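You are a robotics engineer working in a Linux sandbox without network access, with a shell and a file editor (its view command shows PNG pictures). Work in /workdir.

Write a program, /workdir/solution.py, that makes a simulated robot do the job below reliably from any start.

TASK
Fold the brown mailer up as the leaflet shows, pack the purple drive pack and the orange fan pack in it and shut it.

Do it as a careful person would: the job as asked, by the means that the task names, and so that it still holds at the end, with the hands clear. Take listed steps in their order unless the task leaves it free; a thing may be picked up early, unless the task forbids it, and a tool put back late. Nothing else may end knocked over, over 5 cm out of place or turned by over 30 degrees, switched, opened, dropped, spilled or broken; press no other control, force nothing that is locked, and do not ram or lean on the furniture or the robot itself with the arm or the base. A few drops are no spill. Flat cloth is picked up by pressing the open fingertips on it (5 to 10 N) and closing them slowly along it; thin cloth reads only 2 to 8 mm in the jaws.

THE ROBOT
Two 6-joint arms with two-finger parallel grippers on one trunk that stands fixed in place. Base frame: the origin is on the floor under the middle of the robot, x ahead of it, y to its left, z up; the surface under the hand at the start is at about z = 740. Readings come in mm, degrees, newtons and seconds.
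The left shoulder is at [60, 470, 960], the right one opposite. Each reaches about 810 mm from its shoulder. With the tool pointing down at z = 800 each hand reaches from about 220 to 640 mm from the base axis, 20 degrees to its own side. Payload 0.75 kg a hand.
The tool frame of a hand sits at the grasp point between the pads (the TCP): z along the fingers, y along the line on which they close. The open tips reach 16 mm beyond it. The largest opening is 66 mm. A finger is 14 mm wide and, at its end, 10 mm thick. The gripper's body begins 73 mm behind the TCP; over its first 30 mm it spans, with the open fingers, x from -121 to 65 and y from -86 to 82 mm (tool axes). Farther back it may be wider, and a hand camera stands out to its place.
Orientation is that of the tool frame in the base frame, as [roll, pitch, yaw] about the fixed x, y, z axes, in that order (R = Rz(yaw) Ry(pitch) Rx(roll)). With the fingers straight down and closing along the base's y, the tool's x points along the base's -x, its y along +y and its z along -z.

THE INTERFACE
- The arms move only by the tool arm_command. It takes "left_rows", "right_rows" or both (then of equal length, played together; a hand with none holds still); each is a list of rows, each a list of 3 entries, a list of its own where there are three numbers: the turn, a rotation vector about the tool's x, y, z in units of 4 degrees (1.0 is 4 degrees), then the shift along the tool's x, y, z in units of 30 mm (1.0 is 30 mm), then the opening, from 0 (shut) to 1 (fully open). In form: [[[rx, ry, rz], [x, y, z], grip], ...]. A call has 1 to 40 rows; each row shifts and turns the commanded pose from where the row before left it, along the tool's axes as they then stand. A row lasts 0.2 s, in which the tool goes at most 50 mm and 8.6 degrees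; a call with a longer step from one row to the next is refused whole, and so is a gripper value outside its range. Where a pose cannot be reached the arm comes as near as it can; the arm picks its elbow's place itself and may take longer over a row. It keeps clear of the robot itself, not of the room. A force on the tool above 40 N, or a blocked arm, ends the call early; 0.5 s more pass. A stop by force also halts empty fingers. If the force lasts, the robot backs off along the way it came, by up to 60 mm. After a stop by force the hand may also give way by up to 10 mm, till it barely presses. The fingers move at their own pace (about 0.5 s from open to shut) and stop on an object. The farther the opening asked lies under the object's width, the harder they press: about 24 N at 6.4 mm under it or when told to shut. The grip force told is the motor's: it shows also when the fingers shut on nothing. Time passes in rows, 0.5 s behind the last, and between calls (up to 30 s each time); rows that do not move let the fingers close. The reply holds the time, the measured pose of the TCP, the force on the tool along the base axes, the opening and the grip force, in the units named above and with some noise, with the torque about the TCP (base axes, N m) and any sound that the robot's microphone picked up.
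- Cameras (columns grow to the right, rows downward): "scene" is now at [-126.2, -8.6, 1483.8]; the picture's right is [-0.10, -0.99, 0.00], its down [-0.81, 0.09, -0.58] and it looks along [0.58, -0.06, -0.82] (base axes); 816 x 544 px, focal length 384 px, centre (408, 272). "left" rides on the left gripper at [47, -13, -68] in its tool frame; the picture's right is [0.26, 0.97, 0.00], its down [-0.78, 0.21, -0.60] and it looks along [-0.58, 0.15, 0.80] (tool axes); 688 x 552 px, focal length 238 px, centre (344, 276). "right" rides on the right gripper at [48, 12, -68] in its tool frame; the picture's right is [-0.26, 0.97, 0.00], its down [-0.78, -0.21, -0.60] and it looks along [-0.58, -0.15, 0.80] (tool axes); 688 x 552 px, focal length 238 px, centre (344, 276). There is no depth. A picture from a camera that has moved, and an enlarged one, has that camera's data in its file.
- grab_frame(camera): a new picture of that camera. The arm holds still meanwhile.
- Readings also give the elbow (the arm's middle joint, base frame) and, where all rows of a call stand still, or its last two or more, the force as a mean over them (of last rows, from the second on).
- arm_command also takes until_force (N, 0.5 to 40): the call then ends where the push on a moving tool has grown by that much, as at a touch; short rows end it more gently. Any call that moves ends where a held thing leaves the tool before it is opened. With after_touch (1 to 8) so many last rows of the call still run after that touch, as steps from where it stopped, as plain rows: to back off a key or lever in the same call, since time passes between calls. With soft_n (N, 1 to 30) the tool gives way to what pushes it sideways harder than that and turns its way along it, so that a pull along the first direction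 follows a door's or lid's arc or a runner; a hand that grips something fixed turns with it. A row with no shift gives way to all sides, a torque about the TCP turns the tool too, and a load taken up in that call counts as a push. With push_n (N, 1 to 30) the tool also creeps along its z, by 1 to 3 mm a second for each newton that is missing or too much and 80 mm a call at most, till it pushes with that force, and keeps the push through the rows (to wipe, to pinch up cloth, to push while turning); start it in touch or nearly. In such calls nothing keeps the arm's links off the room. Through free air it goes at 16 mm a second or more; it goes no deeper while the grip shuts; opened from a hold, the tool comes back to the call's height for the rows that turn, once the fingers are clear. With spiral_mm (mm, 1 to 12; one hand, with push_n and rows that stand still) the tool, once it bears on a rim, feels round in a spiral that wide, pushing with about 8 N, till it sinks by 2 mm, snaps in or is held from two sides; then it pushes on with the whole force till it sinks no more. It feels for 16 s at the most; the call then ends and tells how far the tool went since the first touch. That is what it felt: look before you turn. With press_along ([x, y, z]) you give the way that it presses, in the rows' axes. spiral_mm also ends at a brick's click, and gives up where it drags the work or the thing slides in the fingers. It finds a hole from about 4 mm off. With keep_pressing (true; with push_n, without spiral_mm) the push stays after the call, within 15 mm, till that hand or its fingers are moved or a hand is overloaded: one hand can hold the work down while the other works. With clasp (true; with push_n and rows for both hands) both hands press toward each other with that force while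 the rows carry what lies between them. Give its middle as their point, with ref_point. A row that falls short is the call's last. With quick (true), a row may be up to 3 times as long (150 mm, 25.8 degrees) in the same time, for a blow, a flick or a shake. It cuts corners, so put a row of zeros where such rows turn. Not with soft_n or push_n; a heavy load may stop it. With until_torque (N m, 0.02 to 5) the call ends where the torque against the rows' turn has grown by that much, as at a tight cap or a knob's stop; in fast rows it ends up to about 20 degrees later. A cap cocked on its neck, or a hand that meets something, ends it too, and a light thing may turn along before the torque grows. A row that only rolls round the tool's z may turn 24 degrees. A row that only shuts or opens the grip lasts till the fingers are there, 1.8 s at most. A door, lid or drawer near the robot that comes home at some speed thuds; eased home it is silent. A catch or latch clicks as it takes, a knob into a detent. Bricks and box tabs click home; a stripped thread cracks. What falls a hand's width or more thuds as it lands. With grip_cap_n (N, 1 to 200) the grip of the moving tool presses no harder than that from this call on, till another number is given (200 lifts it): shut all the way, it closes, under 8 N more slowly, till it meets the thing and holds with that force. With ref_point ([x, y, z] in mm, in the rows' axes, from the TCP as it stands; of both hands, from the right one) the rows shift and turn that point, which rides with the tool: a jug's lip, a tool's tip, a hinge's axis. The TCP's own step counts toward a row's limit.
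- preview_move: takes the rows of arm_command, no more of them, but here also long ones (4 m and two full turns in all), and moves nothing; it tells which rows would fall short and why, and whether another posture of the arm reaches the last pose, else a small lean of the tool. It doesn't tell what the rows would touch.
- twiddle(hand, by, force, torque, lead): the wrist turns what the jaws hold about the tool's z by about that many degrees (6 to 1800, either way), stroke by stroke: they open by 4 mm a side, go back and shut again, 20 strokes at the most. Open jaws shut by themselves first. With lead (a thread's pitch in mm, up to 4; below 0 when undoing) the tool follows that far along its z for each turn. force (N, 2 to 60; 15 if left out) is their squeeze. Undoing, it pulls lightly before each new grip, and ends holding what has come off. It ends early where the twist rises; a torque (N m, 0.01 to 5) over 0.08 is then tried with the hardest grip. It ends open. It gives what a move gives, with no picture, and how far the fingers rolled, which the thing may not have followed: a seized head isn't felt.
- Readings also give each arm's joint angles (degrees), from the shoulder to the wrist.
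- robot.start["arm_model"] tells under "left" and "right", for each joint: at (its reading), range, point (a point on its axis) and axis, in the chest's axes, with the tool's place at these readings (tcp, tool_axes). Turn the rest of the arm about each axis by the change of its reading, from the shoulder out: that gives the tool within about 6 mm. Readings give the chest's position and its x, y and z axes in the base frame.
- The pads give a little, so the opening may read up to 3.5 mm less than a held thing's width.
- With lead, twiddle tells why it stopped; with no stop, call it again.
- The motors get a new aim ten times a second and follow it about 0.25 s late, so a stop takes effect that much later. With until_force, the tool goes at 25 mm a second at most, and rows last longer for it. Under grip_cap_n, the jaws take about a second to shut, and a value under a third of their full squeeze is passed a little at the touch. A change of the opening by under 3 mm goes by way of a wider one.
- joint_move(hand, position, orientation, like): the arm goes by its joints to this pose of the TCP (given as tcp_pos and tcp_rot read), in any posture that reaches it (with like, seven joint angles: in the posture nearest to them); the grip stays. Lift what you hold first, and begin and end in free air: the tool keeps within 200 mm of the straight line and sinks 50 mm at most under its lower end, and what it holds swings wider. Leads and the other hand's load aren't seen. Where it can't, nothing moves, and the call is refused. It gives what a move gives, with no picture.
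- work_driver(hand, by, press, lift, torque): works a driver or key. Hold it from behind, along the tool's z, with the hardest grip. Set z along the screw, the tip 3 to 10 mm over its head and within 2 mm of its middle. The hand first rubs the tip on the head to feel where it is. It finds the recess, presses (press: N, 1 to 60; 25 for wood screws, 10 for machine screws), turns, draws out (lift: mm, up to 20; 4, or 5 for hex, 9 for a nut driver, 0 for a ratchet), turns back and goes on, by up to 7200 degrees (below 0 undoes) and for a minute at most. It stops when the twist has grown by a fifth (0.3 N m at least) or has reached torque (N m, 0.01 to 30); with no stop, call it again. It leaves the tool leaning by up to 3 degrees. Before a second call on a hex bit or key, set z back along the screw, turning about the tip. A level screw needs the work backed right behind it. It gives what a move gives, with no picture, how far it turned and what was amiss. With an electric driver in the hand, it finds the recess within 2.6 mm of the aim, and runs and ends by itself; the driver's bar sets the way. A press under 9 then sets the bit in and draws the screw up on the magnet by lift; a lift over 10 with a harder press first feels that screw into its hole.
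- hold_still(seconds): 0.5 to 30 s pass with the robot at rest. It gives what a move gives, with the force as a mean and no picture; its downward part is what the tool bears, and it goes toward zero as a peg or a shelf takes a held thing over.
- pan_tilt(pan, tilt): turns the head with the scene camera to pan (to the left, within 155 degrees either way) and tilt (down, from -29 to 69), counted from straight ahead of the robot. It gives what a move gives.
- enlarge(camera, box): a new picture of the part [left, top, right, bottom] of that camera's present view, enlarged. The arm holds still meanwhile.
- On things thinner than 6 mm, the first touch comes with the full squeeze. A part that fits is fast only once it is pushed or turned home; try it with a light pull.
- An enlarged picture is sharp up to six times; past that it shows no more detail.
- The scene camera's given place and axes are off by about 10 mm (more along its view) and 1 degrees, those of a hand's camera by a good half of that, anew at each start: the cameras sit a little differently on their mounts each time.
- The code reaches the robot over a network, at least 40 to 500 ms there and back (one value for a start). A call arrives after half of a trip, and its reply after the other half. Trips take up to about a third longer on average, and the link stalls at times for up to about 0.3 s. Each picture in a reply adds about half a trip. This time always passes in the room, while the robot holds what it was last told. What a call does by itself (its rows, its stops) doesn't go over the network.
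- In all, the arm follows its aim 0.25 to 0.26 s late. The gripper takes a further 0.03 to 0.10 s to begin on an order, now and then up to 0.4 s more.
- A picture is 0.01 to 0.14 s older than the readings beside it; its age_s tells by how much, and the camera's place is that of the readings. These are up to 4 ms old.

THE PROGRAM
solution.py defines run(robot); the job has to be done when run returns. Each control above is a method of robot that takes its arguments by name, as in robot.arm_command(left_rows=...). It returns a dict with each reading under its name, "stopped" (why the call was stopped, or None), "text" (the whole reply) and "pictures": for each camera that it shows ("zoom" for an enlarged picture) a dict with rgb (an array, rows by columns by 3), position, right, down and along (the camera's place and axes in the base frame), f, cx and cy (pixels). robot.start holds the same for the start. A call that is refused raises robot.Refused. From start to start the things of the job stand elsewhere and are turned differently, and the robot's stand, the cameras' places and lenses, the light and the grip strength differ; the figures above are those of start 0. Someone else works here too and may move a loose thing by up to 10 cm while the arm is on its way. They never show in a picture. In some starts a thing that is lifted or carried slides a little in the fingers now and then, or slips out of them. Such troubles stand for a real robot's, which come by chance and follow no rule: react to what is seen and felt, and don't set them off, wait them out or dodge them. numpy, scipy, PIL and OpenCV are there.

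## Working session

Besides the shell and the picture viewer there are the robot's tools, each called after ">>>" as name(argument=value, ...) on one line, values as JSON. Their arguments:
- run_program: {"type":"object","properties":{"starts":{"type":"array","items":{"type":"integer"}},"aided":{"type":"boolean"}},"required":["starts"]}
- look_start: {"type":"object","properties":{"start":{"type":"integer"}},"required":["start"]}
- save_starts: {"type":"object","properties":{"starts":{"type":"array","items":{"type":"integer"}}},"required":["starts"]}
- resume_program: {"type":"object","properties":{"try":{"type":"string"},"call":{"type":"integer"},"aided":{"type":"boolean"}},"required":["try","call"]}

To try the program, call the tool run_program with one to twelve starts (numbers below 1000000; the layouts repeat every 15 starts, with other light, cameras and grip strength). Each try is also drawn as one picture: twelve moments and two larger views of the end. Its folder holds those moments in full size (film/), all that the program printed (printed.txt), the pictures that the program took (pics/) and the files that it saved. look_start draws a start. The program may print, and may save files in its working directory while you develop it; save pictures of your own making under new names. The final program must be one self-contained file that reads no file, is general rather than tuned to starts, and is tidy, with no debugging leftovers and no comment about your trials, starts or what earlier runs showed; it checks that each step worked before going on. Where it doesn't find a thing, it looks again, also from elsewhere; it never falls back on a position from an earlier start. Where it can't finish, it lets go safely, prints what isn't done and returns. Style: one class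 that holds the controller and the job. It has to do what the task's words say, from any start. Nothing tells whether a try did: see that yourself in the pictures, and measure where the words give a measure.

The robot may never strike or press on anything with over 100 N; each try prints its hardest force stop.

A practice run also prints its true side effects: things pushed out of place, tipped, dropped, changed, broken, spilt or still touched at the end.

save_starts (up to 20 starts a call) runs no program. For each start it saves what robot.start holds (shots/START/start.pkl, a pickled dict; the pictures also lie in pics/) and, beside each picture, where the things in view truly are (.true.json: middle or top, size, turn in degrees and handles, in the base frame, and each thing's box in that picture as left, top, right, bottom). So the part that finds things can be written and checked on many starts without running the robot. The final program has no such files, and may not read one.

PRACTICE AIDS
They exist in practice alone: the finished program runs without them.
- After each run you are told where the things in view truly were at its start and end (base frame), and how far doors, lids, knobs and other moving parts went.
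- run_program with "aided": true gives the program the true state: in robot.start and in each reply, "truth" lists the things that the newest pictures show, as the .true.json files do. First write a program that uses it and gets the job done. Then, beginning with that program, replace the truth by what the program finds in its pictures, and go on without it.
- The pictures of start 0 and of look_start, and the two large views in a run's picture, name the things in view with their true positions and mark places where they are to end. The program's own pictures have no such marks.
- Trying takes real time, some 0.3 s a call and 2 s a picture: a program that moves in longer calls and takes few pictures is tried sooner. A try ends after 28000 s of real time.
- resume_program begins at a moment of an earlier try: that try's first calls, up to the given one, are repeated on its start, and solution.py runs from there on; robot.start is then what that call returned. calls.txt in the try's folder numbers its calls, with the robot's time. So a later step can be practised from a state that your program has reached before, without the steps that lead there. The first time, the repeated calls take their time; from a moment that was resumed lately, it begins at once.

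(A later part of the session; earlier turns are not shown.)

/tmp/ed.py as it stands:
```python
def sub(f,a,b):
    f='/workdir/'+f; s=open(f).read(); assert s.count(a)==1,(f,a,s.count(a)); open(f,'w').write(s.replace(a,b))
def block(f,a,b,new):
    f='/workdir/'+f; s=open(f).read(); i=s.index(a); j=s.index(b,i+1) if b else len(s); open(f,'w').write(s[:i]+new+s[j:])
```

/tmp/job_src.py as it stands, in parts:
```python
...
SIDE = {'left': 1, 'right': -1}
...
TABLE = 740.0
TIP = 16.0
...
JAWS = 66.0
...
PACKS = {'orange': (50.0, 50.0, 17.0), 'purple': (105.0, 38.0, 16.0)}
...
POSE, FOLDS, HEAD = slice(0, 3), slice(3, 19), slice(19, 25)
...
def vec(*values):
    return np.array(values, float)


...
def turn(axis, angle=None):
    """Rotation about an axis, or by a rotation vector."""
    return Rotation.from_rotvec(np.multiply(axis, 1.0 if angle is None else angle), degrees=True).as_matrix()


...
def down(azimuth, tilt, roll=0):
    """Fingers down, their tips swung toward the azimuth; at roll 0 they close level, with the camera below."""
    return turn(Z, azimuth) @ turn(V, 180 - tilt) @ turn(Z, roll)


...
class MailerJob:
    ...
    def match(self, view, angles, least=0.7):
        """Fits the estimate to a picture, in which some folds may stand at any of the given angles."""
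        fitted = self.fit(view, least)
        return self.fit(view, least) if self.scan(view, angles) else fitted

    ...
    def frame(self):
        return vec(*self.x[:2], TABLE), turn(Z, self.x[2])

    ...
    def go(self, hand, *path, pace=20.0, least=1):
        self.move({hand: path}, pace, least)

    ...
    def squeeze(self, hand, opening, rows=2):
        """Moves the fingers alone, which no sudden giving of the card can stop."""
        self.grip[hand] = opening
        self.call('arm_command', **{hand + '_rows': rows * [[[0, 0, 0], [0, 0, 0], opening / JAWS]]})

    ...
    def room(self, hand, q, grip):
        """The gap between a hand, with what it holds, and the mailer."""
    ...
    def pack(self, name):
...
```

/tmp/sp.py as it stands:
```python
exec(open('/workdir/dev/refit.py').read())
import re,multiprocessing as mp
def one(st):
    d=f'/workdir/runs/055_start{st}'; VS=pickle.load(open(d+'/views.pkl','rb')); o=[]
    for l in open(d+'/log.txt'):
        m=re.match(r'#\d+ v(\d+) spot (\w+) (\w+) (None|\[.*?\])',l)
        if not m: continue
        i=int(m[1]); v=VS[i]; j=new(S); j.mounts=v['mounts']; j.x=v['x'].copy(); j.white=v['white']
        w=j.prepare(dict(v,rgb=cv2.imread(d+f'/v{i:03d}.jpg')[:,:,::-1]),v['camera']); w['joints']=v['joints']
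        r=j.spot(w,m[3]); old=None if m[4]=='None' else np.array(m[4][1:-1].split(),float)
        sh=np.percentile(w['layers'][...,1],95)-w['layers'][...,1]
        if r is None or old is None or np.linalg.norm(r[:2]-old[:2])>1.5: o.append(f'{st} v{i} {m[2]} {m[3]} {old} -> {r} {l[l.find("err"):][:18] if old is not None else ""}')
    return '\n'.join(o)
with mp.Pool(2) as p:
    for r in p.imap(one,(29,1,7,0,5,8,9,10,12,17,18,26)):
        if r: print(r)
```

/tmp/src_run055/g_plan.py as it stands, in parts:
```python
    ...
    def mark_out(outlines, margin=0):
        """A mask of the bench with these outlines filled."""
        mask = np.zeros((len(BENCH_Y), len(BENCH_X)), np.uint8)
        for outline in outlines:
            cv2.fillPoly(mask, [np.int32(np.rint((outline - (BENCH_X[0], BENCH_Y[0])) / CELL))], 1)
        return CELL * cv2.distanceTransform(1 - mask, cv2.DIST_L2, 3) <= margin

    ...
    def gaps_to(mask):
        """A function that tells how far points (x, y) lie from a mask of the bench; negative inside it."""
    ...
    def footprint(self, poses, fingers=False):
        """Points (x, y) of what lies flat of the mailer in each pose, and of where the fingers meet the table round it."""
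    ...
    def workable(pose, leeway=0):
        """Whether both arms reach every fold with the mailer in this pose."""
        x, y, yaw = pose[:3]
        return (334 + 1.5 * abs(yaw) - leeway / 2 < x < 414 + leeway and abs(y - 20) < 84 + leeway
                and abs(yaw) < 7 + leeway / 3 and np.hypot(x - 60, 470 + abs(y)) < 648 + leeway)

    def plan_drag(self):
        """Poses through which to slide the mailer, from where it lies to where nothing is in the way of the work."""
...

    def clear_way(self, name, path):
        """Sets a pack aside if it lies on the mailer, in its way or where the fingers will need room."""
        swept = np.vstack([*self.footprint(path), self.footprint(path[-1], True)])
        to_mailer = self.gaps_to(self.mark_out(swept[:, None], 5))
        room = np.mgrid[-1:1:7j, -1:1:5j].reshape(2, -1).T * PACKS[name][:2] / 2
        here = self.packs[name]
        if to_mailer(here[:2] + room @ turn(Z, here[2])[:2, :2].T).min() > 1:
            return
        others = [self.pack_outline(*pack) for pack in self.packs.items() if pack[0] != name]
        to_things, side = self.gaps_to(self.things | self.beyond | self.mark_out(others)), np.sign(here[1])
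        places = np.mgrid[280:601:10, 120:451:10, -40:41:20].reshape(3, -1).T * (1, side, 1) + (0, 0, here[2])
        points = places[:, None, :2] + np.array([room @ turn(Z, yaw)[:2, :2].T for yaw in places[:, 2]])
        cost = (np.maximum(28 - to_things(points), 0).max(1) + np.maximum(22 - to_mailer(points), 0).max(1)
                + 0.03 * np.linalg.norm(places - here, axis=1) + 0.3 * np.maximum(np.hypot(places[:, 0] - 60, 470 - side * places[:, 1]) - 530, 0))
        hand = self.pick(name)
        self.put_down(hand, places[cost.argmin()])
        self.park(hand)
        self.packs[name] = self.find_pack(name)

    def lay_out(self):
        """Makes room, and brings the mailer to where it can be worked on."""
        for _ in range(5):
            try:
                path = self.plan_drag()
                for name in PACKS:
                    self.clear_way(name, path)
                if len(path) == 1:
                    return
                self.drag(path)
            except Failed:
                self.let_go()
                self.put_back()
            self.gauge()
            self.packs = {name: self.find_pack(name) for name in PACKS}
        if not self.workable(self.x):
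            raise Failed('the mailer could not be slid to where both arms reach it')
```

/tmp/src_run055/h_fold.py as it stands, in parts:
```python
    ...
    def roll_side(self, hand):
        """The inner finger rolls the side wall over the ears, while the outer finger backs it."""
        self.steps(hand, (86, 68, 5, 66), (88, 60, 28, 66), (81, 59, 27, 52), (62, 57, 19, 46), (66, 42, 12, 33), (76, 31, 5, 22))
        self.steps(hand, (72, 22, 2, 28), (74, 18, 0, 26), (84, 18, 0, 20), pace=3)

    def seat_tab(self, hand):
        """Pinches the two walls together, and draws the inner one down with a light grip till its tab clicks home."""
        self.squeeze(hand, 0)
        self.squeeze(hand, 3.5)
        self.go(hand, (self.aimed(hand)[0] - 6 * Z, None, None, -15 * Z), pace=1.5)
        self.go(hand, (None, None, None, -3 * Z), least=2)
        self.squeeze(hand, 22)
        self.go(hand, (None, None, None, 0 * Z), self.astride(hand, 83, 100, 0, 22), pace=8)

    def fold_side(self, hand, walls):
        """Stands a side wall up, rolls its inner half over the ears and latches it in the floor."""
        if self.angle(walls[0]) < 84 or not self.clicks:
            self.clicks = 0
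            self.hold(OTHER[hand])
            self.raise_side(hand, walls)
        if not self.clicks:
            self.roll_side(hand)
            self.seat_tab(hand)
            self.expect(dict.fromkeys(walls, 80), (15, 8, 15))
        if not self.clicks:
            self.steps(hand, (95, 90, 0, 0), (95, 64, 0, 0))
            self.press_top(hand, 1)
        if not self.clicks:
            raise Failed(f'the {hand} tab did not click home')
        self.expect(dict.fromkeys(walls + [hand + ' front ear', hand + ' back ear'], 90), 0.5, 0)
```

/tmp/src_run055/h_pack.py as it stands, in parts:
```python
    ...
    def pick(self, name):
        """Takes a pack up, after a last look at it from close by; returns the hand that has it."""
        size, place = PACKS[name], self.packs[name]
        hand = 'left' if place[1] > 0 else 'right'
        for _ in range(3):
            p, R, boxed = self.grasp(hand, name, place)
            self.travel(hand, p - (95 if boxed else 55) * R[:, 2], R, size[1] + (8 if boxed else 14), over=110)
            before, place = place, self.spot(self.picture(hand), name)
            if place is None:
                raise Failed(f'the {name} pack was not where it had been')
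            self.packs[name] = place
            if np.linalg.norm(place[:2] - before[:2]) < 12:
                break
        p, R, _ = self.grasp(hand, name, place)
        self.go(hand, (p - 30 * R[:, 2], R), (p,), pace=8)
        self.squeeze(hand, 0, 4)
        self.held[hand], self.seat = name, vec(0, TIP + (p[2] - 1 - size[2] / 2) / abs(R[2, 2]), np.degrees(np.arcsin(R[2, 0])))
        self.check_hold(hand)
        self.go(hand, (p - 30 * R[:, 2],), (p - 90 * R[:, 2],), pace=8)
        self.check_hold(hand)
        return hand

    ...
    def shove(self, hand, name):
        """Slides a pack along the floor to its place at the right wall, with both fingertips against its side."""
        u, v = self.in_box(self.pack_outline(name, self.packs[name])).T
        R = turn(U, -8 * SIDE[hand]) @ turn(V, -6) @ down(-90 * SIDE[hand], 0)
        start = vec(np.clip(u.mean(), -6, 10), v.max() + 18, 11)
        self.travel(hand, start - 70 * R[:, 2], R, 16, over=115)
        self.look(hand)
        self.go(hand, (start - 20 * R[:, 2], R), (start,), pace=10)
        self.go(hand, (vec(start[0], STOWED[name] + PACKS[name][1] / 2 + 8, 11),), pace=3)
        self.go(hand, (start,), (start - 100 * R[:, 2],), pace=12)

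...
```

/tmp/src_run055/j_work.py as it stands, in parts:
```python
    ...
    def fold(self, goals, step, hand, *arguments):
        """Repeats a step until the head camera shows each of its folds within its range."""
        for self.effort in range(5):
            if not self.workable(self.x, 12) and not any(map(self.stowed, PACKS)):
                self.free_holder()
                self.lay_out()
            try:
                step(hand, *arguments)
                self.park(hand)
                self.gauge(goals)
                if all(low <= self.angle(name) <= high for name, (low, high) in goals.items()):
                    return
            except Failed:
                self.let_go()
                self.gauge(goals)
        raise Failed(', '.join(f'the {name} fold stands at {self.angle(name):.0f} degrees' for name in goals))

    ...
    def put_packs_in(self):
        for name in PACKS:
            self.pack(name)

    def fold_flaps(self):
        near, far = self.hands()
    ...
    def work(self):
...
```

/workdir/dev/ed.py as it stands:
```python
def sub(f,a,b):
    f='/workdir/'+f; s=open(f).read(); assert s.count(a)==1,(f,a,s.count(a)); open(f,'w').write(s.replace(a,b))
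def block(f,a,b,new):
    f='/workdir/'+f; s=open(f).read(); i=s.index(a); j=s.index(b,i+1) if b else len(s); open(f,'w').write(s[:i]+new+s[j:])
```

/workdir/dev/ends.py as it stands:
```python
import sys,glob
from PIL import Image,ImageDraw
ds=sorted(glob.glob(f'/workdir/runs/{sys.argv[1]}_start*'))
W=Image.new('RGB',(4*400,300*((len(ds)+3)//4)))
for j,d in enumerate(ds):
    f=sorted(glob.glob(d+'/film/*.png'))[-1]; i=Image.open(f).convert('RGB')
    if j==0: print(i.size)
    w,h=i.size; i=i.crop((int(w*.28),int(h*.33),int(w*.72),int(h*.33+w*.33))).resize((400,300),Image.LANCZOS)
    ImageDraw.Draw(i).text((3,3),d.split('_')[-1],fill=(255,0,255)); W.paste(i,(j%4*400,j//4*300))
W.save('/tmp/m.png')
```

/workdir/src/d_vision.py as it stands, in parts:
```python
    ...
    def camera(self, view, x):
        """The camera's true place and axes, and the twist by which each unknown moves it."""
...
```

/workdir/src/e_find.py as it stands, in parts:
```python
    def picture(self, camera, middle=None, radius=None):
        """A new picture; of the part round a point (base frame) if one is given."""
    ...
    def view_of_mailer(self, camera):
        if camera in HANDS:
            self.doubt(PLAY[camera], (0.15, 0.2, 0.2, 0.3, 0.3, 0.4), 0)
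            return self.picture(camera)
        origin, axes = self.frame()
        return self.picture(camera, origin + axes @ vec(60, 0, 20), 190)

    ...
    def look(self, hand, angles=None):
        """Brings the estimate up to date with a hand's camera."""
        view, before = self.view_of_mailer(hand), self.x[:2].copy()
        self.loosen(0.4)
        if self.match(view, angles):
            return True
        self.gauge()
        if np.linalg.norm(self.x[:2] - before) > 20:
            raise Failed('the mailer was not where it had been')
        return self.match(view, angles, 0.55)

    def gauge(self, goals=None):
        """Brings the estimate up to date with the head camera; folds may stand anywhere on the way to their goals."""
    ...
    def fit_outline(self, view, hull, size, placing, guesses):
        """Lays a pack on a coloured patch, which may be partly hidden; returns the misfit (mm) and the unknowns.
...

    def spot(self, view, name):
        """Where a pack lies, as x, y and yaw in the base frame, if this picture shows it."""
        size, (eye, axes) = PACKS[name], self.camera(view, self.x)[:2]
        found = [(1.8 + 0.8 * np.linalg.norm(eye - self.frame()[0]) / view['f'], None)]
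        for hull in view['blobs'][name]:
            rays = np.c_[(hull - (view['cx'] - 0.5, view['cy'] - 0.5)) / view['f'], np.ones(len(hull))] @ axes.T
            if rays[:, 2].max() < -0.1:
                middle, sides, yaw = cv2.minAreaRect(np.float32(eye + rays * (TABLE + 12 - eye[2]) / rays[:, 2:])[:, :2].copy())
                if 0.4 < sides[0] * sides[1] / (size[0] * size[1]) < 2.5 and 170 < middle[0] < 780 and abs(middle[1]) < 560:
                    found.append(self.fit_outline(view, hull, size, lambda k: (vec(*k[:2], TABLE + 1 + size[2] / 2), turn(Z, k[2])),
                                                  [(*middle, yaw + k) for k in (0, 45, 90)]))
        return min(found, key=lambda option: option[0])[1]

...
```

View /tmp/m.png

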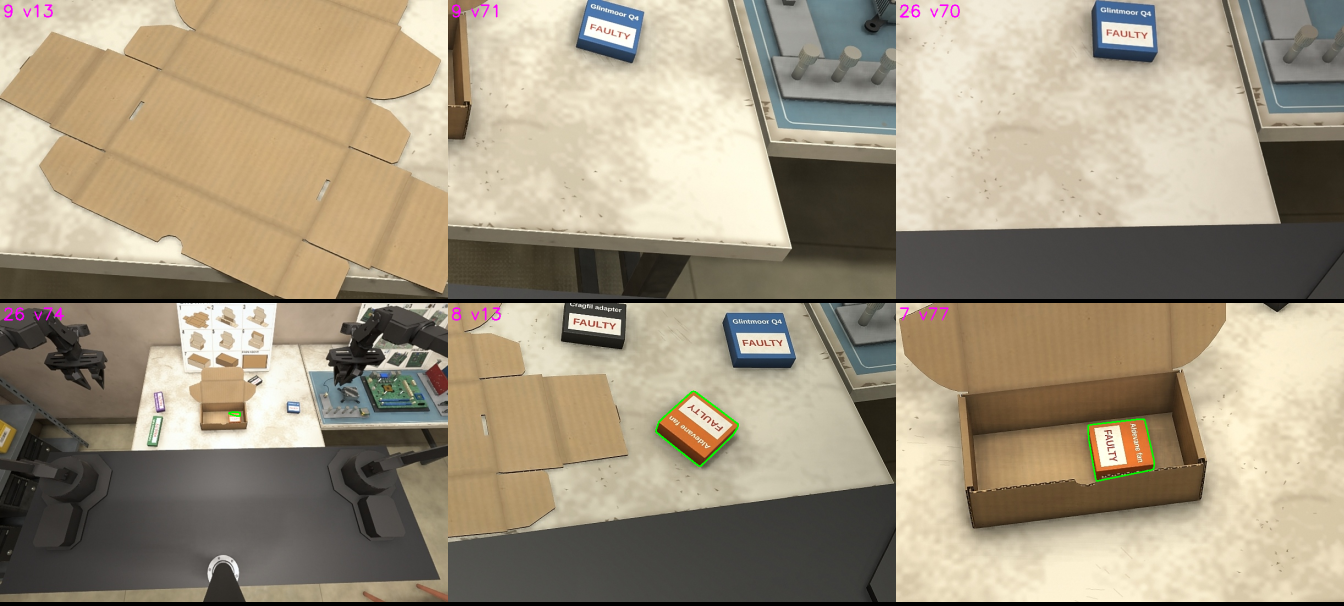

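```bash
cd /workdir; python3 - <<'E'
import sys; sys.path.insert(0,'dev')
from ed import *
block('src/e_find.py',"    def spot(self, view, name):","        origin, axes = self.frame()\n        for hand, s in SIDE.items():",'''    def patches(self, view, name):
        """The patches of a pack's colour on the bench: outline in the picture, and middle, sides and yaw from above."""
        eye, axes = self.camera(view, self.x)[:2]
        for hull in view['blobs'][name]:
            rays = np.c_[(hull - (view['cx'] - 0.5, view['cy'] - 0.5)) / view['f'], np.ones(len(hull))] @ axes.T
            if rays[:, 2].max() < -0.1:
                middle, sides, yaw = cv2.minAreaRect(np.float32(eye + rays * (TABLE + 12 - eye[2]) / rays[:, 2:])[:, :2].copy())
                if 170 < middle[0] < 780 and abs(middle[1]) < 560:
                    yield hull, middle, sides, yaw

    def spot(self, view, name):
        """Where a pack lies, as x, y and yaw in the base frame, if this picture shows it."""
        size, eye = PACKS[name], self.camera(view, self.x)[0]
        found = [(1.8 + 0.8 * np.linalg.norm(eye - self.frame()[0]) / view['f'], None)]
        for hull, middle, sides, yaw in self.patches(view, name):
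            if 0.4 < sides[0] * sides[1] / (size[0] * size[1]) < 2.5:
                found.append(self.fit_outline(view, hull, size, lambda k: (vec(*k[:2], TABLE + 1 + size[2] / 2), turn(Z, k[2])),
                                              [(*middle, yaw + k) for k in (0, 45, 90)]))
        return min(found, key=lambda option: option[0])[1]

    def find_pack(self, name):
        """Looks for a pack with the head camera, and then from above with the hands' cameras."""
        self.whole_scene = self.picture('scene')
        likely = [patch[1] for patch in self.patches(self.whole_scene, name)]
        for near in (*likely, self.x, self.packs.get(name, (520, 300)), (360, -300)):
            place = self.spot(self.picture('scene', vec(*near[:2], TABLE), 130), name)
            if place is not None:
                return place
''')
sub('src/h_pack.py',"vec(0, TIP + (p[2] - 1 - size[2] / 2) / abs(R[2, 2]), np.degrees(np.arcsin(R[2, 0])))","vec(rise * R[2, 0], TIP + rise * R[2, 2], -np.degrees(np.arcsin(R[2, 0])))")
sub('src/h_pack.py',"        self.squeeze(hand, 0, 4)\n","        self.squeeze(hand, 0, 4)\n        rise = 1 + size[2] / 2 - p[2]\n")
sub('src/h_pack.py',"size[1] + (8 if boxed else 14), over=110)","min(size[1] + (8 if boxed else 20), JAWS), over=110)")
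sub('src/h_pack.py',"turn(V, -6) @ down(-90 * SIDE[hand], 0)","turn(V, -15) @ down(-90 * SIDE[hand], 0)")
sub('src/h_pack.py',"start = vec(np.clip(u.mean(), -6, 10), v.max() + 18, 11)","start = vec(np.clip(u.mean(), -4, 8), v.max() + 18, 12)")
sub('src/h_pack.py',"R, 16, over=115)","R, 0, over=115)")
sub('src/h_pack.py',"PACKS[name][1] / 2 + 8, 11)","PACKS[name][1] / 2 + 7, 12)")
sub('src/h_fold.py',"(86, 68, 5, 66), (88, 60, 28, 66),","(95, 69, 5, 66), (94, 60, 28, 66),")
sub('src/h_fold.py',"""        self.go(hand, (None, None, None, -3 * Z), least=2)
        self.squeeze(hand, 22)""","""        if not self.clicks:
            self.go(hand, (None, None, None, -23 * Z), least=5)
        self.go(hand, (None, None, None, -3 * Z), least=2)
        self.squeeze(hand, 22)""")
block('src/g_plan.py',"    def clear_way(self, name, path):","        others = [",'''    def swept(self, path):
        """A function that tells how far points lie from the mailer along a path, and from the fingers at its end."""
        return self.gaps_to(self.mark_out(np.vstack([*self.footprint(path), self.footprint(path[-1], True)])[:, None], 5))

    @staticmethod
    def covered(name, places):
        """Points (x, y) all over a pack in each of these places."""
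        grid = np.mgrid[-1:1:7j, -1:1:5j].reshape(2, -1).T * PACKS[name][:2] / 2
        return np.array([place[:2] + grid @ turn(Z, place[2])[:2, :2].T for place in places])

    def hindered(self):
        """Whether the mailer has left the arms' reach, or the head camera shows a pack in the way of the work."""
        view, to_mailer = self.view_of_mailer('scene'), self.swept(self.x[None, POSE])
        places = {name: self.spot(view, name) for name in PACKS}
        return not self.workable(self.x, 12) or any(
            to_mailer(self.covered(name, [place])).min() < -3 for name, place in places.items() if place is not None)

    def clear_way(self, name, path):
        """Sets a pack aside if it lies on the mailer, in its way or where the fingers will need room."""
        to_mailer, here = self.swept(path), self.packs[name]
        if to_mailer(self.covered(name, [here])).min() > 1:
            return
''')
sub('src/g_plan.py',"places[:, None, :2] + np.array([room @ turn(Z, yaw)[:2, :2].T for yaw in places[:, 2]])","self.covered(name, places)")
sub('src/g_plan.py',"""            try:
                path = self.plan_drag()""","""            self.packs = {name: self.find_pack(name) for name in PACKS}
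            try:
                path = self.plan_drag()""")
sub('src/g_plan.py',"""            self.gauge()
            self.packs = {name: self.find_pack(name) for name in PACKS}
""","""            self.gauge()
""")
sub('src/j_work.py',"if not self.workable(self.x, 12) and not any(map(self.stowed, PACKS)):","if not any(map(self.stowed, PACKS)) and self.hindered():")
E
awk '/== raise_front_left /,/== raise_back/' runs/055_start8/log.txt | sed 's/| EST.*//' | cut -c1-140 | head -22; sed -n 1,200p dev/dry.py | head -50
```

```text
== raise_front_left call 62 t=136
#65 v27 right 0.64/121 NOFIT pose[361.3 -33.   -3.2] d[0. 0. 0.] | base[-1 -1  1] -1 
#66 v28 scene 0.90/273 pose[361.2 -32.9  -3.2] d[-0.   0.1  0. ] | base[-1 -1  1] -1 
#66 v29 right 0.63/121 pose[361.3 -33.1  -3.1] d[ 0.1 -0.2  0. ] | base[-1 -1  1] -1 
#67 r[40 -5  8] e[1.2 1.2 1.8] F[1 1 0] w0.0 | 
#68 r[40 -5  7] e[-0.  -0.3  0.6] F[ 0  1 13] w0.0 | 
#71 v30 left 0.75/24 pose[359.3 -33.   -4.8] d[-2.   0.  -1.7] | base[ 1 -1  1] 1 
#72 l[-119   30    6] e[ 1.  -2.   1.6] F[ 1 -1 -1] w0.0 H[0 0 1][ 0 2 16] | 
#73 l[-119   30    4] e[-0.8  1.4 -2. ] F[ 1 -2  6] w0.0 | 
#74 l[-113   30    2] e[ 2.1  2.1 -0.5] F[-8  0 10] w0.0 | 
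#75 l[-113   30    2] e[ 2.3  1.8 -0.4] F[-5 -1  8] w0.0 | base[ 1 -2  1] 1
#76 l[-87  30  40] e[-4.9  0.8 -1.3] F[-6  5  3] w0.0 | base[ 3 -3  1] 2 F=47
#77 l[-59  30  42] e[-0.6 -0.5  1.2] F[ 0 -2  0] w0.0 | base[ 4 -3  1] 2 F=20
#78 l[-21  30  18] e[ 0.  -1.9  1.5] F[ 1 -1  0] w0.0 | base[ 4 -3  1] 2
#80 l[-73  30  40] e[ 0.5  2.  -2.6] F[0 1 0] w0.0 | 
#86 v31 scene 0.63/372 NOFIT pose[359.3 -33.   -4.8] d[0. 0. 0.] | base[ 4 -2  1] 2 
   scan front 86 -> 24
#86 v32 scene 0.86/330 pose[363.8 -33.2  -2.7] d[ 4.4 -0.2  2.1] | base[-1 -2  1] -0 
== raise_front_left+ call 86 t=224
#89 v33 right 0.59/114 NOFIT pose[363.8 -33.2  -2.7] d[0. 0. 0.] | base[-1 -2  1] -0 
#90 v34 scene 0.84/269 pose[363.7 -33.1  -2.7] d[-0.   0.1  0. ] | base[-1 -2  1] -0 
#90 v35 right 0.58/114 pose[364.2 -32.8  -2.6] d[0.4 0.3 0.1] | base[-1 -2  1] -0 
"""dry.py [x,y,yaw ...]: run solution.py's job on a kinematic mock."""
import sys,os,pickle,io
os.makedirs('/tmp/dry',exist_ok=True); os.chdir('/tmp/dry')
src=open('/workdir/solution.py').read(); exec(compile(src,'solution.py','exec'))
S=pickle.load(open('/workdir/shots/8/start.pkl','rb'))
DRY=True
class Mock(Dev):
    def call(s,name,**a):
        s.clicks+='seat_tab' in (sys._getframe(2).f_code.co_name,sys._getframe(3).f_code.co_name); Dev.n+=1; s.rows+=len(a.get('left_rows') or a.get('right_rows') or []); return {'stopped':None,'text':''}
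    def joints(s,h): return s.aim[h] if h in s.aim else MailerJob.joints(s,h)
    def look(s,c,*a,**k): return True
    def shove(s,h,n):
        MailerJob.shove(s,h,n); o,M=s.frame(); s.packs[n]=vec(*(o+M@vec(5,STOWED[n],0))[:2],s.x[2]+90)
    def gauge(s,*a): pass
    def view_of_mailer(s,c): return None
    def fit(s,v,least=0): return True
    def fit_fingertips(s,v): return True
    def find_mailer(s): pass
    def survey(s):
        s.things=np.zeros((len(BENCH_Y),len(BENCH_X)),bool); s.beyond=s.things.copy(); s.edge=200; s.packs={'orange':vec(400,-330,20),'purple':vec(450,360,-30)}
    def find_pack(s,n): return s.packs[n]
    def spot(s,v,n): return s.packs[n]
    def check_hold(s,h): pass
    def see_hold(s,h): pass
    def pinch(s,h): s.go(h,(None,None,0),least=4)
    def lay_out(s): pass
    def stow(s,h):
        n=s.held[h]; MailerJob.stow(s,h); o,M=s.frame(); s.packs[n]=vec(*(o+M@vec(5,STOWED[n] if n=='purple' else -26,0))[:2],s.x[2]+90)
    def let_go(s): raise RuntimeError([f'{f.name}:{f.lineno}' for f in traceback.extract_tb(sys.exc_info()[2]) if f.filename=='solution.py' and f.name not in('play','move','go')][1:],str(sys.exc_info()[1]),getattr(s,'why',''))
    def picture(s,*a): pass
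    def tell(s,hs=()): pass
    def cheat(s): pass
    def truth(s): s.A={"lid":99}; return ""
    def zoom(s,*a): pass
    def measure(s,*a,**k): return True
    def mark(s,n): s.stage=n
    def solve(s,h,p,R,near=None):
        q=MailerJob.solve(s,h,p,R,near)
        if q is None:
            o,M=s.frame(); r=s.inverse(h,o+M@(p-TIP*R[:,2]),M@R); s.why=None if r is None else (r-s.error(h)).round()
        return q
    def note(s,k,v,w):
        k=(s.stage,k)
        if v<s.worst.get(k,(1e9,))[0]: s.worst[k]=(v,w)
    def clearance(s,j,g):
        c=MailerJob.clearance(s,j,g); s.note('hands',c-10,s.line()); return 99
    def line(s):
        f=sys._getframe(); L=[]
        while f:
            if f.f_code.co_filename=='solution.py' and f.f_code.co_name not in('play','move','go','travel'): L.append(f.f_lineno)
```

```bash
cd /workdir; python3 - <<'E'
import sys; sys.path.insert(0,'dev')
from ed import *
sub('src/j_work.py',"if not any(map(self.stowed, PACKS)) and self.hindered():","if self.packs and self.hindered():")
sub('src/j_work.py',"""            self.pack(name)
""","""            self.pack(name)
        self.packs = {}
""")
E
bash dev/mk2.sh < /tmp/job.py; python3 dev/reach.py 345,-50,0 345,90,0 395,80,-7 378,10,3 425,-50,5 | grep -v folded; OMP_NUM_THREADS=1 python3 /tmp/sp.py | grep -v "None -> None"; cat dev/mk2.sh
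```

```text
(345, -50, 0)  
(345, 90, 0)  roll_side:1337 l q4 -2; roll_side:1337 l q5 -3; release:1451 r q1 -2
(395, 80, -7)  
(378, 10, 3)  
(425, -50, 5)  
29 v74 scene orange [355.7 -90.8   3.2] -> [ 355.3 -119.2  177.7] err [ 6.7 -0.8] 2.
29 v78 scene orange [ 363.2 -102.6    2.4] -> [ 360.3 -129.2   87.8] err [ 9.2 -1.6] 1.
0 v83 scene orange [378.8  57.6 177.3] -> [377.   56.9  88.7] err [ 6.8 -4.4] -3
5 v12 scene orange [ 309.8 -236.8   66.1] -> None err [ 3.8 -0.8] 2.
5 v21 scene orange [ 310.  -236.5   66.1] -> None err [ 4.  -0.5] 2.
5 v65 scene orange [ 310.3 -234.9  153.2] -> None err [4.3 1.1] -0.8
8 v12 scene orange [ 279.8 -306.3  125.8] -> [ 270.1 -305.6  143.2] err [-13.2  24.7] 
8 v23 scene orange [ 280.  -305.9  125.8] -> [ 270.3 -305.2  143.3] err [-13.   25.1] 
8 v66 scene orange [ 280.8 -304.   125.8] -> [ 272.2 -303.3  141.6] err [-12.2  27. ] 
8 v75 scene orange [ 382.1 -116.3  167.8] -> [ 377.5 -116.8   88.3] err [  3.1 -24.3] 
8 v79 scene orange [ 386.5 -130.3   84.6] -> [ 388.5 -131.2   85.9] err [  6.5 -27.3] 
9 v75 scene orange [376.8 -37.2  20.7] -> None err [-36.2 -12.2] 
10 v12 scene orange [ 378.9 -369.7   69.1] -> [ 369.9 -373.3  169.2] err [-20.1  16.3] 
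10 v19 scene orange [ 379.  -369.3  159. ] -> [ 370.  -373.   169.2] err [-20.   16.7] 
10 v58 scene orange [ 379.2 -368.6  158.9] -> [ 376.6 -368.   159.1] err [-19.8  17.4] 
10 v67 scene orange [427.5 -44.8 181.9] -> [426.  -60.   80.7] err [6.5 4.2] -0.1
12 v14 scene purple [597.8 284.  135.2] -> [595.6 283.3 137.4] err [0.8 1. ] 4.2 
12 v66 scene orange [428.3  -3.3 183.3] -> [432.6  -4.1  93.1] err [41.3  1.7] 3.
12 v70 scene orange [436.8 -27.5  97.5] -> [435.6 -30.4   2.7] err [40.8  4.5] 7.
17 v65 scene orange [402.    5.5   5.9] -> [404.    5.2 180.8] err [7.  0.5] 5.9 
17 v76 scene purple [411.1  85.6  82.2] -> [409.6  85.4  79.9] err [6.1 1.6] -1.8
18 v12 scene orange [ 352.9 -325.5   34.8] -> [ 335.8 -308.1   38.6] err [-1.1 -1.5] 1.
18 v58 scene orange [ 352.9 -325.8  124.4] -> [ 335.7 -308.2  128.5] err [-1.1 -1.8] 1.
18 v67 scene orange [418.1 -91.   90.1] -> [417.1 -92.6  87. ] err [ 4.1 -3. ] 2.
26 v12 scene orange [ 290.9 -311.    49.4] -> [ 277.7 -300.    49.8] err [-4.1 -2. ] 1.
26 v64 scene orange [ 291.  -308.2   49.1] -> [ 267.5 -305.9   12.2] err [-4.   0.8] 1.
26 v78 scene orange [400.5 -74.4  88.7] -> [392.8 -82.7 201.1] err [32.5 -2.4] -2
# mk2.sh [RUNDIR MARK] < job   -> dev solution.py
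cd /workdir; cat src/[a-y]*.py dev/harness.py > solution.py; cat >> solution.py
if [ -n "$1" ]; then python3 -c "
import pickle,base64,sys,glob,zlib
d=sorted(glob.glob('runs/$1*'))[-1]; c=pickle.load(open(d+'/ck.pkl','rb'))['$2']; print('resume',d,'call',c[0],file=sys.stderr)
print('RESUME=',repr(base64.b64encode(zlib.compress(pickle.dumps(c))).decode()))" >> solution.py; fi
python3 -c "import ast;ast.parse(open('solution.py').read())"
```

```bash
cd /workdir; rm -rf /tmp/src_run056; cp -r src /tmp/src_run056
```

```text
(no output)
```

>>> run_program(starts=[30,31,32,33,34,35,36,37,39,41,43,44], aided=true)

```text
start 30: the program ran to its end; ended at 1669 s after 555 calls; force stops 0; side effects: none; picture: runs/056_start30/film.png
truly, at the start (base frame, mm): brown mailer middle [398.0, 114.0, 741.0], turned -60.0 degrees; purple drive pack middle [505.0, 321.0, 750.0], turned -168.0 degrees; brown mailer inside top [402.0, 116.0, 742.0], turned -60.0 degrees; orange fan pack middle [310.0, -161.0, 748.0], turned 126.0 degrees; brown mailer right front ear middle [391.0, -22.0, 741.0], turned to -0.0 degrees (shut 90.0, open 0.0); brown mailer right outer wall middle [460.0, 7.0, 741.0], turned to -0.0 degrees (shut 90.0, open 0.0); brown mailer front wall middle [332.0, 76.0, 741.0], turned to -0.0 degrees (shut 90.0, open 0.0); brown mailer right wall top middle [475.0, -20.0, 741.0], turned to -0.0 degrees (shut 90.0, open 0.0); blue processor pack middle [395.0, -180.0, 748.0], turned -94.0 degrees; brown mailer right inner wall middle [490.0, -45.0, 741.0], turned to -0.0 degrees (shut 90.0, open 0.0); black adapter pack middle [473.0, -166.0, 748.0], turned -85.0 degrees; brown mailer right back ear middle [520.0, 52.0, 741.0],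 turned to 0.0 degrees (shut 90.0, open 0.0); brown mailer back wall middle [465.0, 152.0, 741.0], turned to -0.0 degrees (shut 90.0, open 0.0); brown mailer left outer wall middle [337.0, 222.0, 741.0], turned to -0.0 degrees (shut 90.0, open 0.0); brown mailer left front ear middle [277.0, 176.0, 741.0], turned to -0.0 degrees (shut 90.0, open 0.0); brown mailer left wall top middle [322.0, 248.0, 741.0], turned to 0.0 degrees (shut 90.0, open 0.0)
truly, at the end (base frame, mm): brown mailer middle [364.0, 99.0, 741.0], turned -96.0 degrees; purple drive pack middle [371.0, 128.0, 750.0], turned 84.0 degrees; brown mailer inside top [368.0, 98.0, 742.0], turned -96.0 degrees; orange fan pack middle [364.0, 44.0, 750.0], turned -94.0 degrees; thumb nut middle [386.0, -399.0, 766.0], turned -90.0 degrees; thumb nut middle [386.0, -363.0, 766.0], turned -90.0 degrees; thumb nut middle [386.0, -435.0, 766.0], turned -90.0 degrees; thumb nut middle [386.0, -327.0, 766.0], turned -90.0 degrees; new processor middle [386.0, -492.0, 758.0], turned -87.0 degrees; green memory pack middle [436.0, 395.0, 748.0], turned -4.0 degrees; white fan plug middle [478.0, -340.0, 758.0], turned -90.0 degrees; brown mailer left wall top middle [374.0, 192.0, 797.0], turned to 94.7 degrees (shut 90.0, open 0.0); finned heatsink middle [486.0, -455.0, 758.0], turned -94.0 degrees; brown mailer left front ear middle [345.0, 195.0, 769.0], turned to 89.4 degrees (shut 90.0, open 0.0); brown mailer left outer wall middle [374.0, 194.0, 769.0], turned to 89.5 degrees (shut 90.0, open 0.0); brown mailer left lid wing middle [373.0, 185.0, 775.0], turned to 92.2 degrees (shut 90.0, open 0.0)
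truly, parts that move: brown mailer right front ear turns from 90 (shut) to 0 (open) degrees: -0 at the start, -19 to 139.1 on the way, 89.4 at the end; brown mailer right outer wall turns from 90 (shut) to 0 (open) degrees: -0 at the start, -0.1 to 89.8 on the way, 89.6 at the end; brown mailer front wall turns from 90 (shut) to 0 (open) degrees: -0 at the start, -0.1 to 145.7 on the way, 86.3 at the end; brown mailer right wall top turns from 90 (shut) to 0 (open) degrees: -0 at the start, -0.1 to 99.6 on the way, 94.2 at the end; brown mailer right inner wall turns from 90 (shut) to 0 (open) degrees: -0 at the start, -0.1 to 107.2 on the way, 85.1 at the end; brown mailer right back ear turns from 90 (shut) to 0 (open) degrees: 0 at the start, -9.5 to 162.4 on the way, 89.4 at the end; brown mailer back wall turns from 90 (shut) to 0 (open) degrees: -0 at the start, -0 to 149.6 on the way, 91.4 at the end; brown mailer left outer wall turns from 90 (shut) to 0 (open) degrees: -0 at the start, -0 to 90.5 on the way, 89.5 at the end
The mailer is folded, packed and shut.

start 31: the program ran to its end; ended at 1581 s after 538 calls; force stops 0; side effects: none; picture: runs/056_start31/film.png
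truly, at the start (base frame, mm): brown mailer middle [330.0, -18.0, 741.0], turned -76.0 degrees; purple drive pack middle [476.0, 219.0, 748.0], turned -8.0 degrees; brown mailer inside top [334.0, -17.0, 742.0], turned -76.0 degrees; orange fan pack middle [299.0, -320.0, 748.0], turned -124.0 degrees; brown mailer left outer wall middle [301.0, 102.0, 741.0], turned to -0.0 degrees (shut 90.0, open 0.0); brown mailer left wall top middle [294.0, 132.0, 741.0], turned to -0.0 degrees (shut 90.0, open 0.0); brown mailer left back ear middle [376.0, 111.0, 741.0], turned to 0.0 degrees (shut 90.0, open 0.0); brown mailer left inner wall middle [287.0, 160.0, 741.0], turned to -0.0 degrees (shut 90.0, open 0.0); green memory pack middle [317.0, 235.0, 748.0], turned 24.0 degrees; brown mailer left front ear middle [231.0, 75.0, 741.0], turned to -0.0 degrees (shut 90.0, open 0.0); brown mailer left lid wing middle [453.0, 123.0, 741.0], turned to 0.0 degrees (shut 90.0, open 0.0); brown mailer back wall middle [405.0, 0.0, 741.0], turned to -0.0 degrees (shut 90.0, open 0.0); blue processor pack middle [387.0, -343.0, 748.0], turned -88.0 degrees; brown mailer right inner wall middle [374.0, -197.0, 741.0], turned to -0.0 degrees (shut 90.0, open 0.0); brown mailer right wall top middle [367.0, -168.0, 741.0], turned to -0.0 degrees (shut 90.0, open 0.0); brown mailer front wall middle [256.0, -36.0, 741.0], turned to 0.0 degrees (shut 90.0, open 0.0)
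truly, at the end (base frame, mm): brown mailer middle [375.0, -26.0, 741.0], turned -96.0 degrees; purple drive pack middle [381.0, 5.0, 750.0], turned -95.0 degrees; brown mailer inside top [379.0, -26.0, 742.0], turned -96.0 degrees; orange fan pack middle [377.0, -78.0, 750.0], turned -6.0 degrees; thumb nut middle [386.0, -477.0, 766.0], turned -90.0 degrees; blue processor pack middle [387.0, -343.0, 748.0], turned -88.0 degrees; thumb nut middle [386.0, -513.0, 766.0], turned -90.0 degrees; thumb nut middle [386.0, -549.0, 766.0], turned -90.0 degrees; green memory pack middle [317.0, 235.0, 748.0], turned 24.0 degrees; white fan plug middle [478.0, -490.0, 758.0], turned -90.0 degrees; thumb nut middle [386.0, -585.0, 766.0], turned -90.0 degrees; brown mailer right wall top middle [366.0, -119.0, 797.0], turned to 88.5 degrees (shut 90.0, open 0.0); black adapter pack middle [527.0, -281.0, 748.0], turned -99.0 degrees; fan lead middle [546.0, -515.0, 759.0]; brown mailer right outer wall middle [365.0, -121.0, 769.0], turned to 89.5 degrees (shut 90.0, open 0.0); brown mailer right front ear middle [336.0, -116.0, 769.0], turned to 89.4 degrees (shut 90.0, open 0.0)
truly, parts that move: brown mailer left outer wall turns from 90 (shut) to 0 (open) degrees: -0 at the start, -0 to 91.1 on the way, 89.5 at the end; brown mailer left wall top turns from 90 (shut) to 0 (open) degrees: -0 at the start, -0.1 to 94.7 on the way, 93.7 at the end; brown mailer left back ear turns from 90 (shut) to 0 (open) degrees: 0 at the start, -1.2 to 156.2 on the way, 90 at the end; brown mailer left inner wall turns from 90 (shut) to 0 (open) degrees: -0 at the start, -0.1 to 109.5 on the way, 85.6 at the end; brown mailer left front ear turns from 90 (shut) to 0 (open) degrees: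 -0 at the start, -19.1 to 141.5 on the way, 89.4 at the end; brown mailer left lid wing turns from 90 (shut) to 0 (open) degrees: 0 at the start, -15.9 to 157.9 on the way, 92.3 at the end; brown mailer back wall turns from 90 (shut) to 0 (open) degrees: -0 at the start, -0 to 145.6 on the way, 91.4 at the end; brown mailer right inner wall turns from 90 (shut) to 0 (open) degrees: -0 at the start, -0.1 to 108 on the way, 90.7 at the end
The mailer is folded, packed and shut.

start 32: the program ran to its end; ended at 1437 s after 475 calls; force stops 0; side effects: none; picture: runs/056_start32/film.png
truly, at the start (base frame, mm): brown mailer middle [334.0, 105.0, 741.0], turned -100.0 degrees; purple drive pack middle [562.0, 410.0, 748.0], turned -141.0 degrees; brown mailer inside top [338.0, 104.0, 742.0], turned -100.0 degrees; orange fan pack middle [324.0, -240.0, 748.0], turned 175.0 degrees; brown mailer left inner wall middle [366.0, 286.0, 741.0], turned to -0.0 degrees (shut 90.0, open 0.0); brown mailer left wall top middle [361.0, 257.0, 741.0], turned to -0.0 degrees (shut 90.0, open 0.0); green memory pack middle [364.0, 379.0, 748.0], turned 15.0 degrees; brown mailer left back ear middle [428.0, 205.0, 741.0], turned to 0.0 degrees (shut 90.0, open 0.0); brown mailer left outer wall middle [356.0, 227.0, 741.0], turned to -0.0 degrees (shut 90.0, open 0.0); brown mailer right wall top middle [307.0, -47.0, 741.0], turned to -0.0 degrees (shut 90.0, open 0.0); brown mailer left lid wing middle [503.0, 185.0, 741.0], turned to 0.0 degrees (shut 90.0, open 0.0); brown mailer right outer wall middle [313.0, -17.0, 741.0], turned to -0.0 degrees (shut 90.0, open 0.0); brown mailer right inner wall middle [302.0, -76.0, 741.0], turned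 to -0.0 degrees (shut 90.0, open 0.0); brown mailer right front ear middle [241.0, 6.0, 741.0], turned to -0.0 degrees (shut 90.0, open 0.0); brown mailer left front ear middle [281.0, 231.0, 741.0], turned to -0.0 degrees (shut 90.0, open 0.0); brown mailer right back ear middle [388.0, -20.0, 741.0], turned to 0.0 degrees (shut 90.0, open 0.0)
truly, at the end (base frame, mm): brown mailer middle [367.0, 66.0, 741.0], turned -92.0 degrees; purple drive pack middle [370.0, 95.0, 750.0], turned 89.0 degrees; brown mailer inside top [371.0, 66.0, 742.0], turned -92.0 degrees; orange fan pack middle [370.0, 11.0, 750.0], turned -89.0 degrees; thumb nut middle [386.0, -399.0, 766.0], turned -90.0 degrees; thumb nut middle [386.0, -363.0, 766.0], turned -90.0 degrees; thumb nut middle [386.0, -435.0, 766.0], turned -90.0 degrees; thumb nut middle [386.0, -327.0, 766.0], turned -90.0 degrees; green memory pack middle [364.0, 379.0, 748.0], turned 15.0 degrees; new processor middle [386.0, -492.0, 758.0], turned -87.0 degrees; white fan plug middle [478.0, -340.0, 758.0], turned -90.0 degrees; finned heatsink middle [486.0, -455.0, 758.0], turned -94.0 degrees; brown mailer left wall top middle [370.0, 160.0, 797.0], turned to 94.0 degrees (shut 90.0, open 0.0); blue processor pack middle [419.0, -207.0, 748.0], turned -114.0 degrees; brown mailer left front ear middle [340.0, 161.0, 769.0], turned to 89.4 degrees (shut 90.0, open 0.0); brown mailer left outer wall middle [370.0, 162.0, 769.0], turned to 89.5 degrees (shut 90.0, open 0.0)
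truly, parts that move: brown mailer left inner wall turns from 90 (shut) to 0 (open) degrees: -0 at the start, -0 to 108.6 on the way, 85.3 at the end; brown mailer left wall top turns from 90 (shut) to 0 (open) degrees: -0 at the start, -0.1 to 96.4 on the way, 94 at the end; brown mailer left back ear turns from 90 (shut) to 0 (open) degrees: 0 at the start, -12.5 to 161.6 on the way, 89.4 at the end; brown mailer left outer wall turns from 90 (shut) to 0 (open) degrees: -0 at the start, -0.1 to 90 on the way, 89.5 at the end; brown mailer right wall top turns from 90 (shut) to 0 (open) degrees: -0 at the start, -0.1 to 97.1 on the way, 90.2 at the end; brown mailer left lid wing turns from 90 (shut) to 0 (open) degrees: 0 at the start, -23.5 to 156.8 on the way, 93.3 at the end; brown mailer right outer wall turns from 90 (shut) to 0 (open) degrees: -0 at the start, -0 to 90.3 on the way, 89.5 at the end; brown mailer right inner wall turns from 90 (shut) to 0 (open) degrees: -0 at the start, -0.1 to 108 on the way, 89.1 at the end
The mailer is folded, packed and shut.

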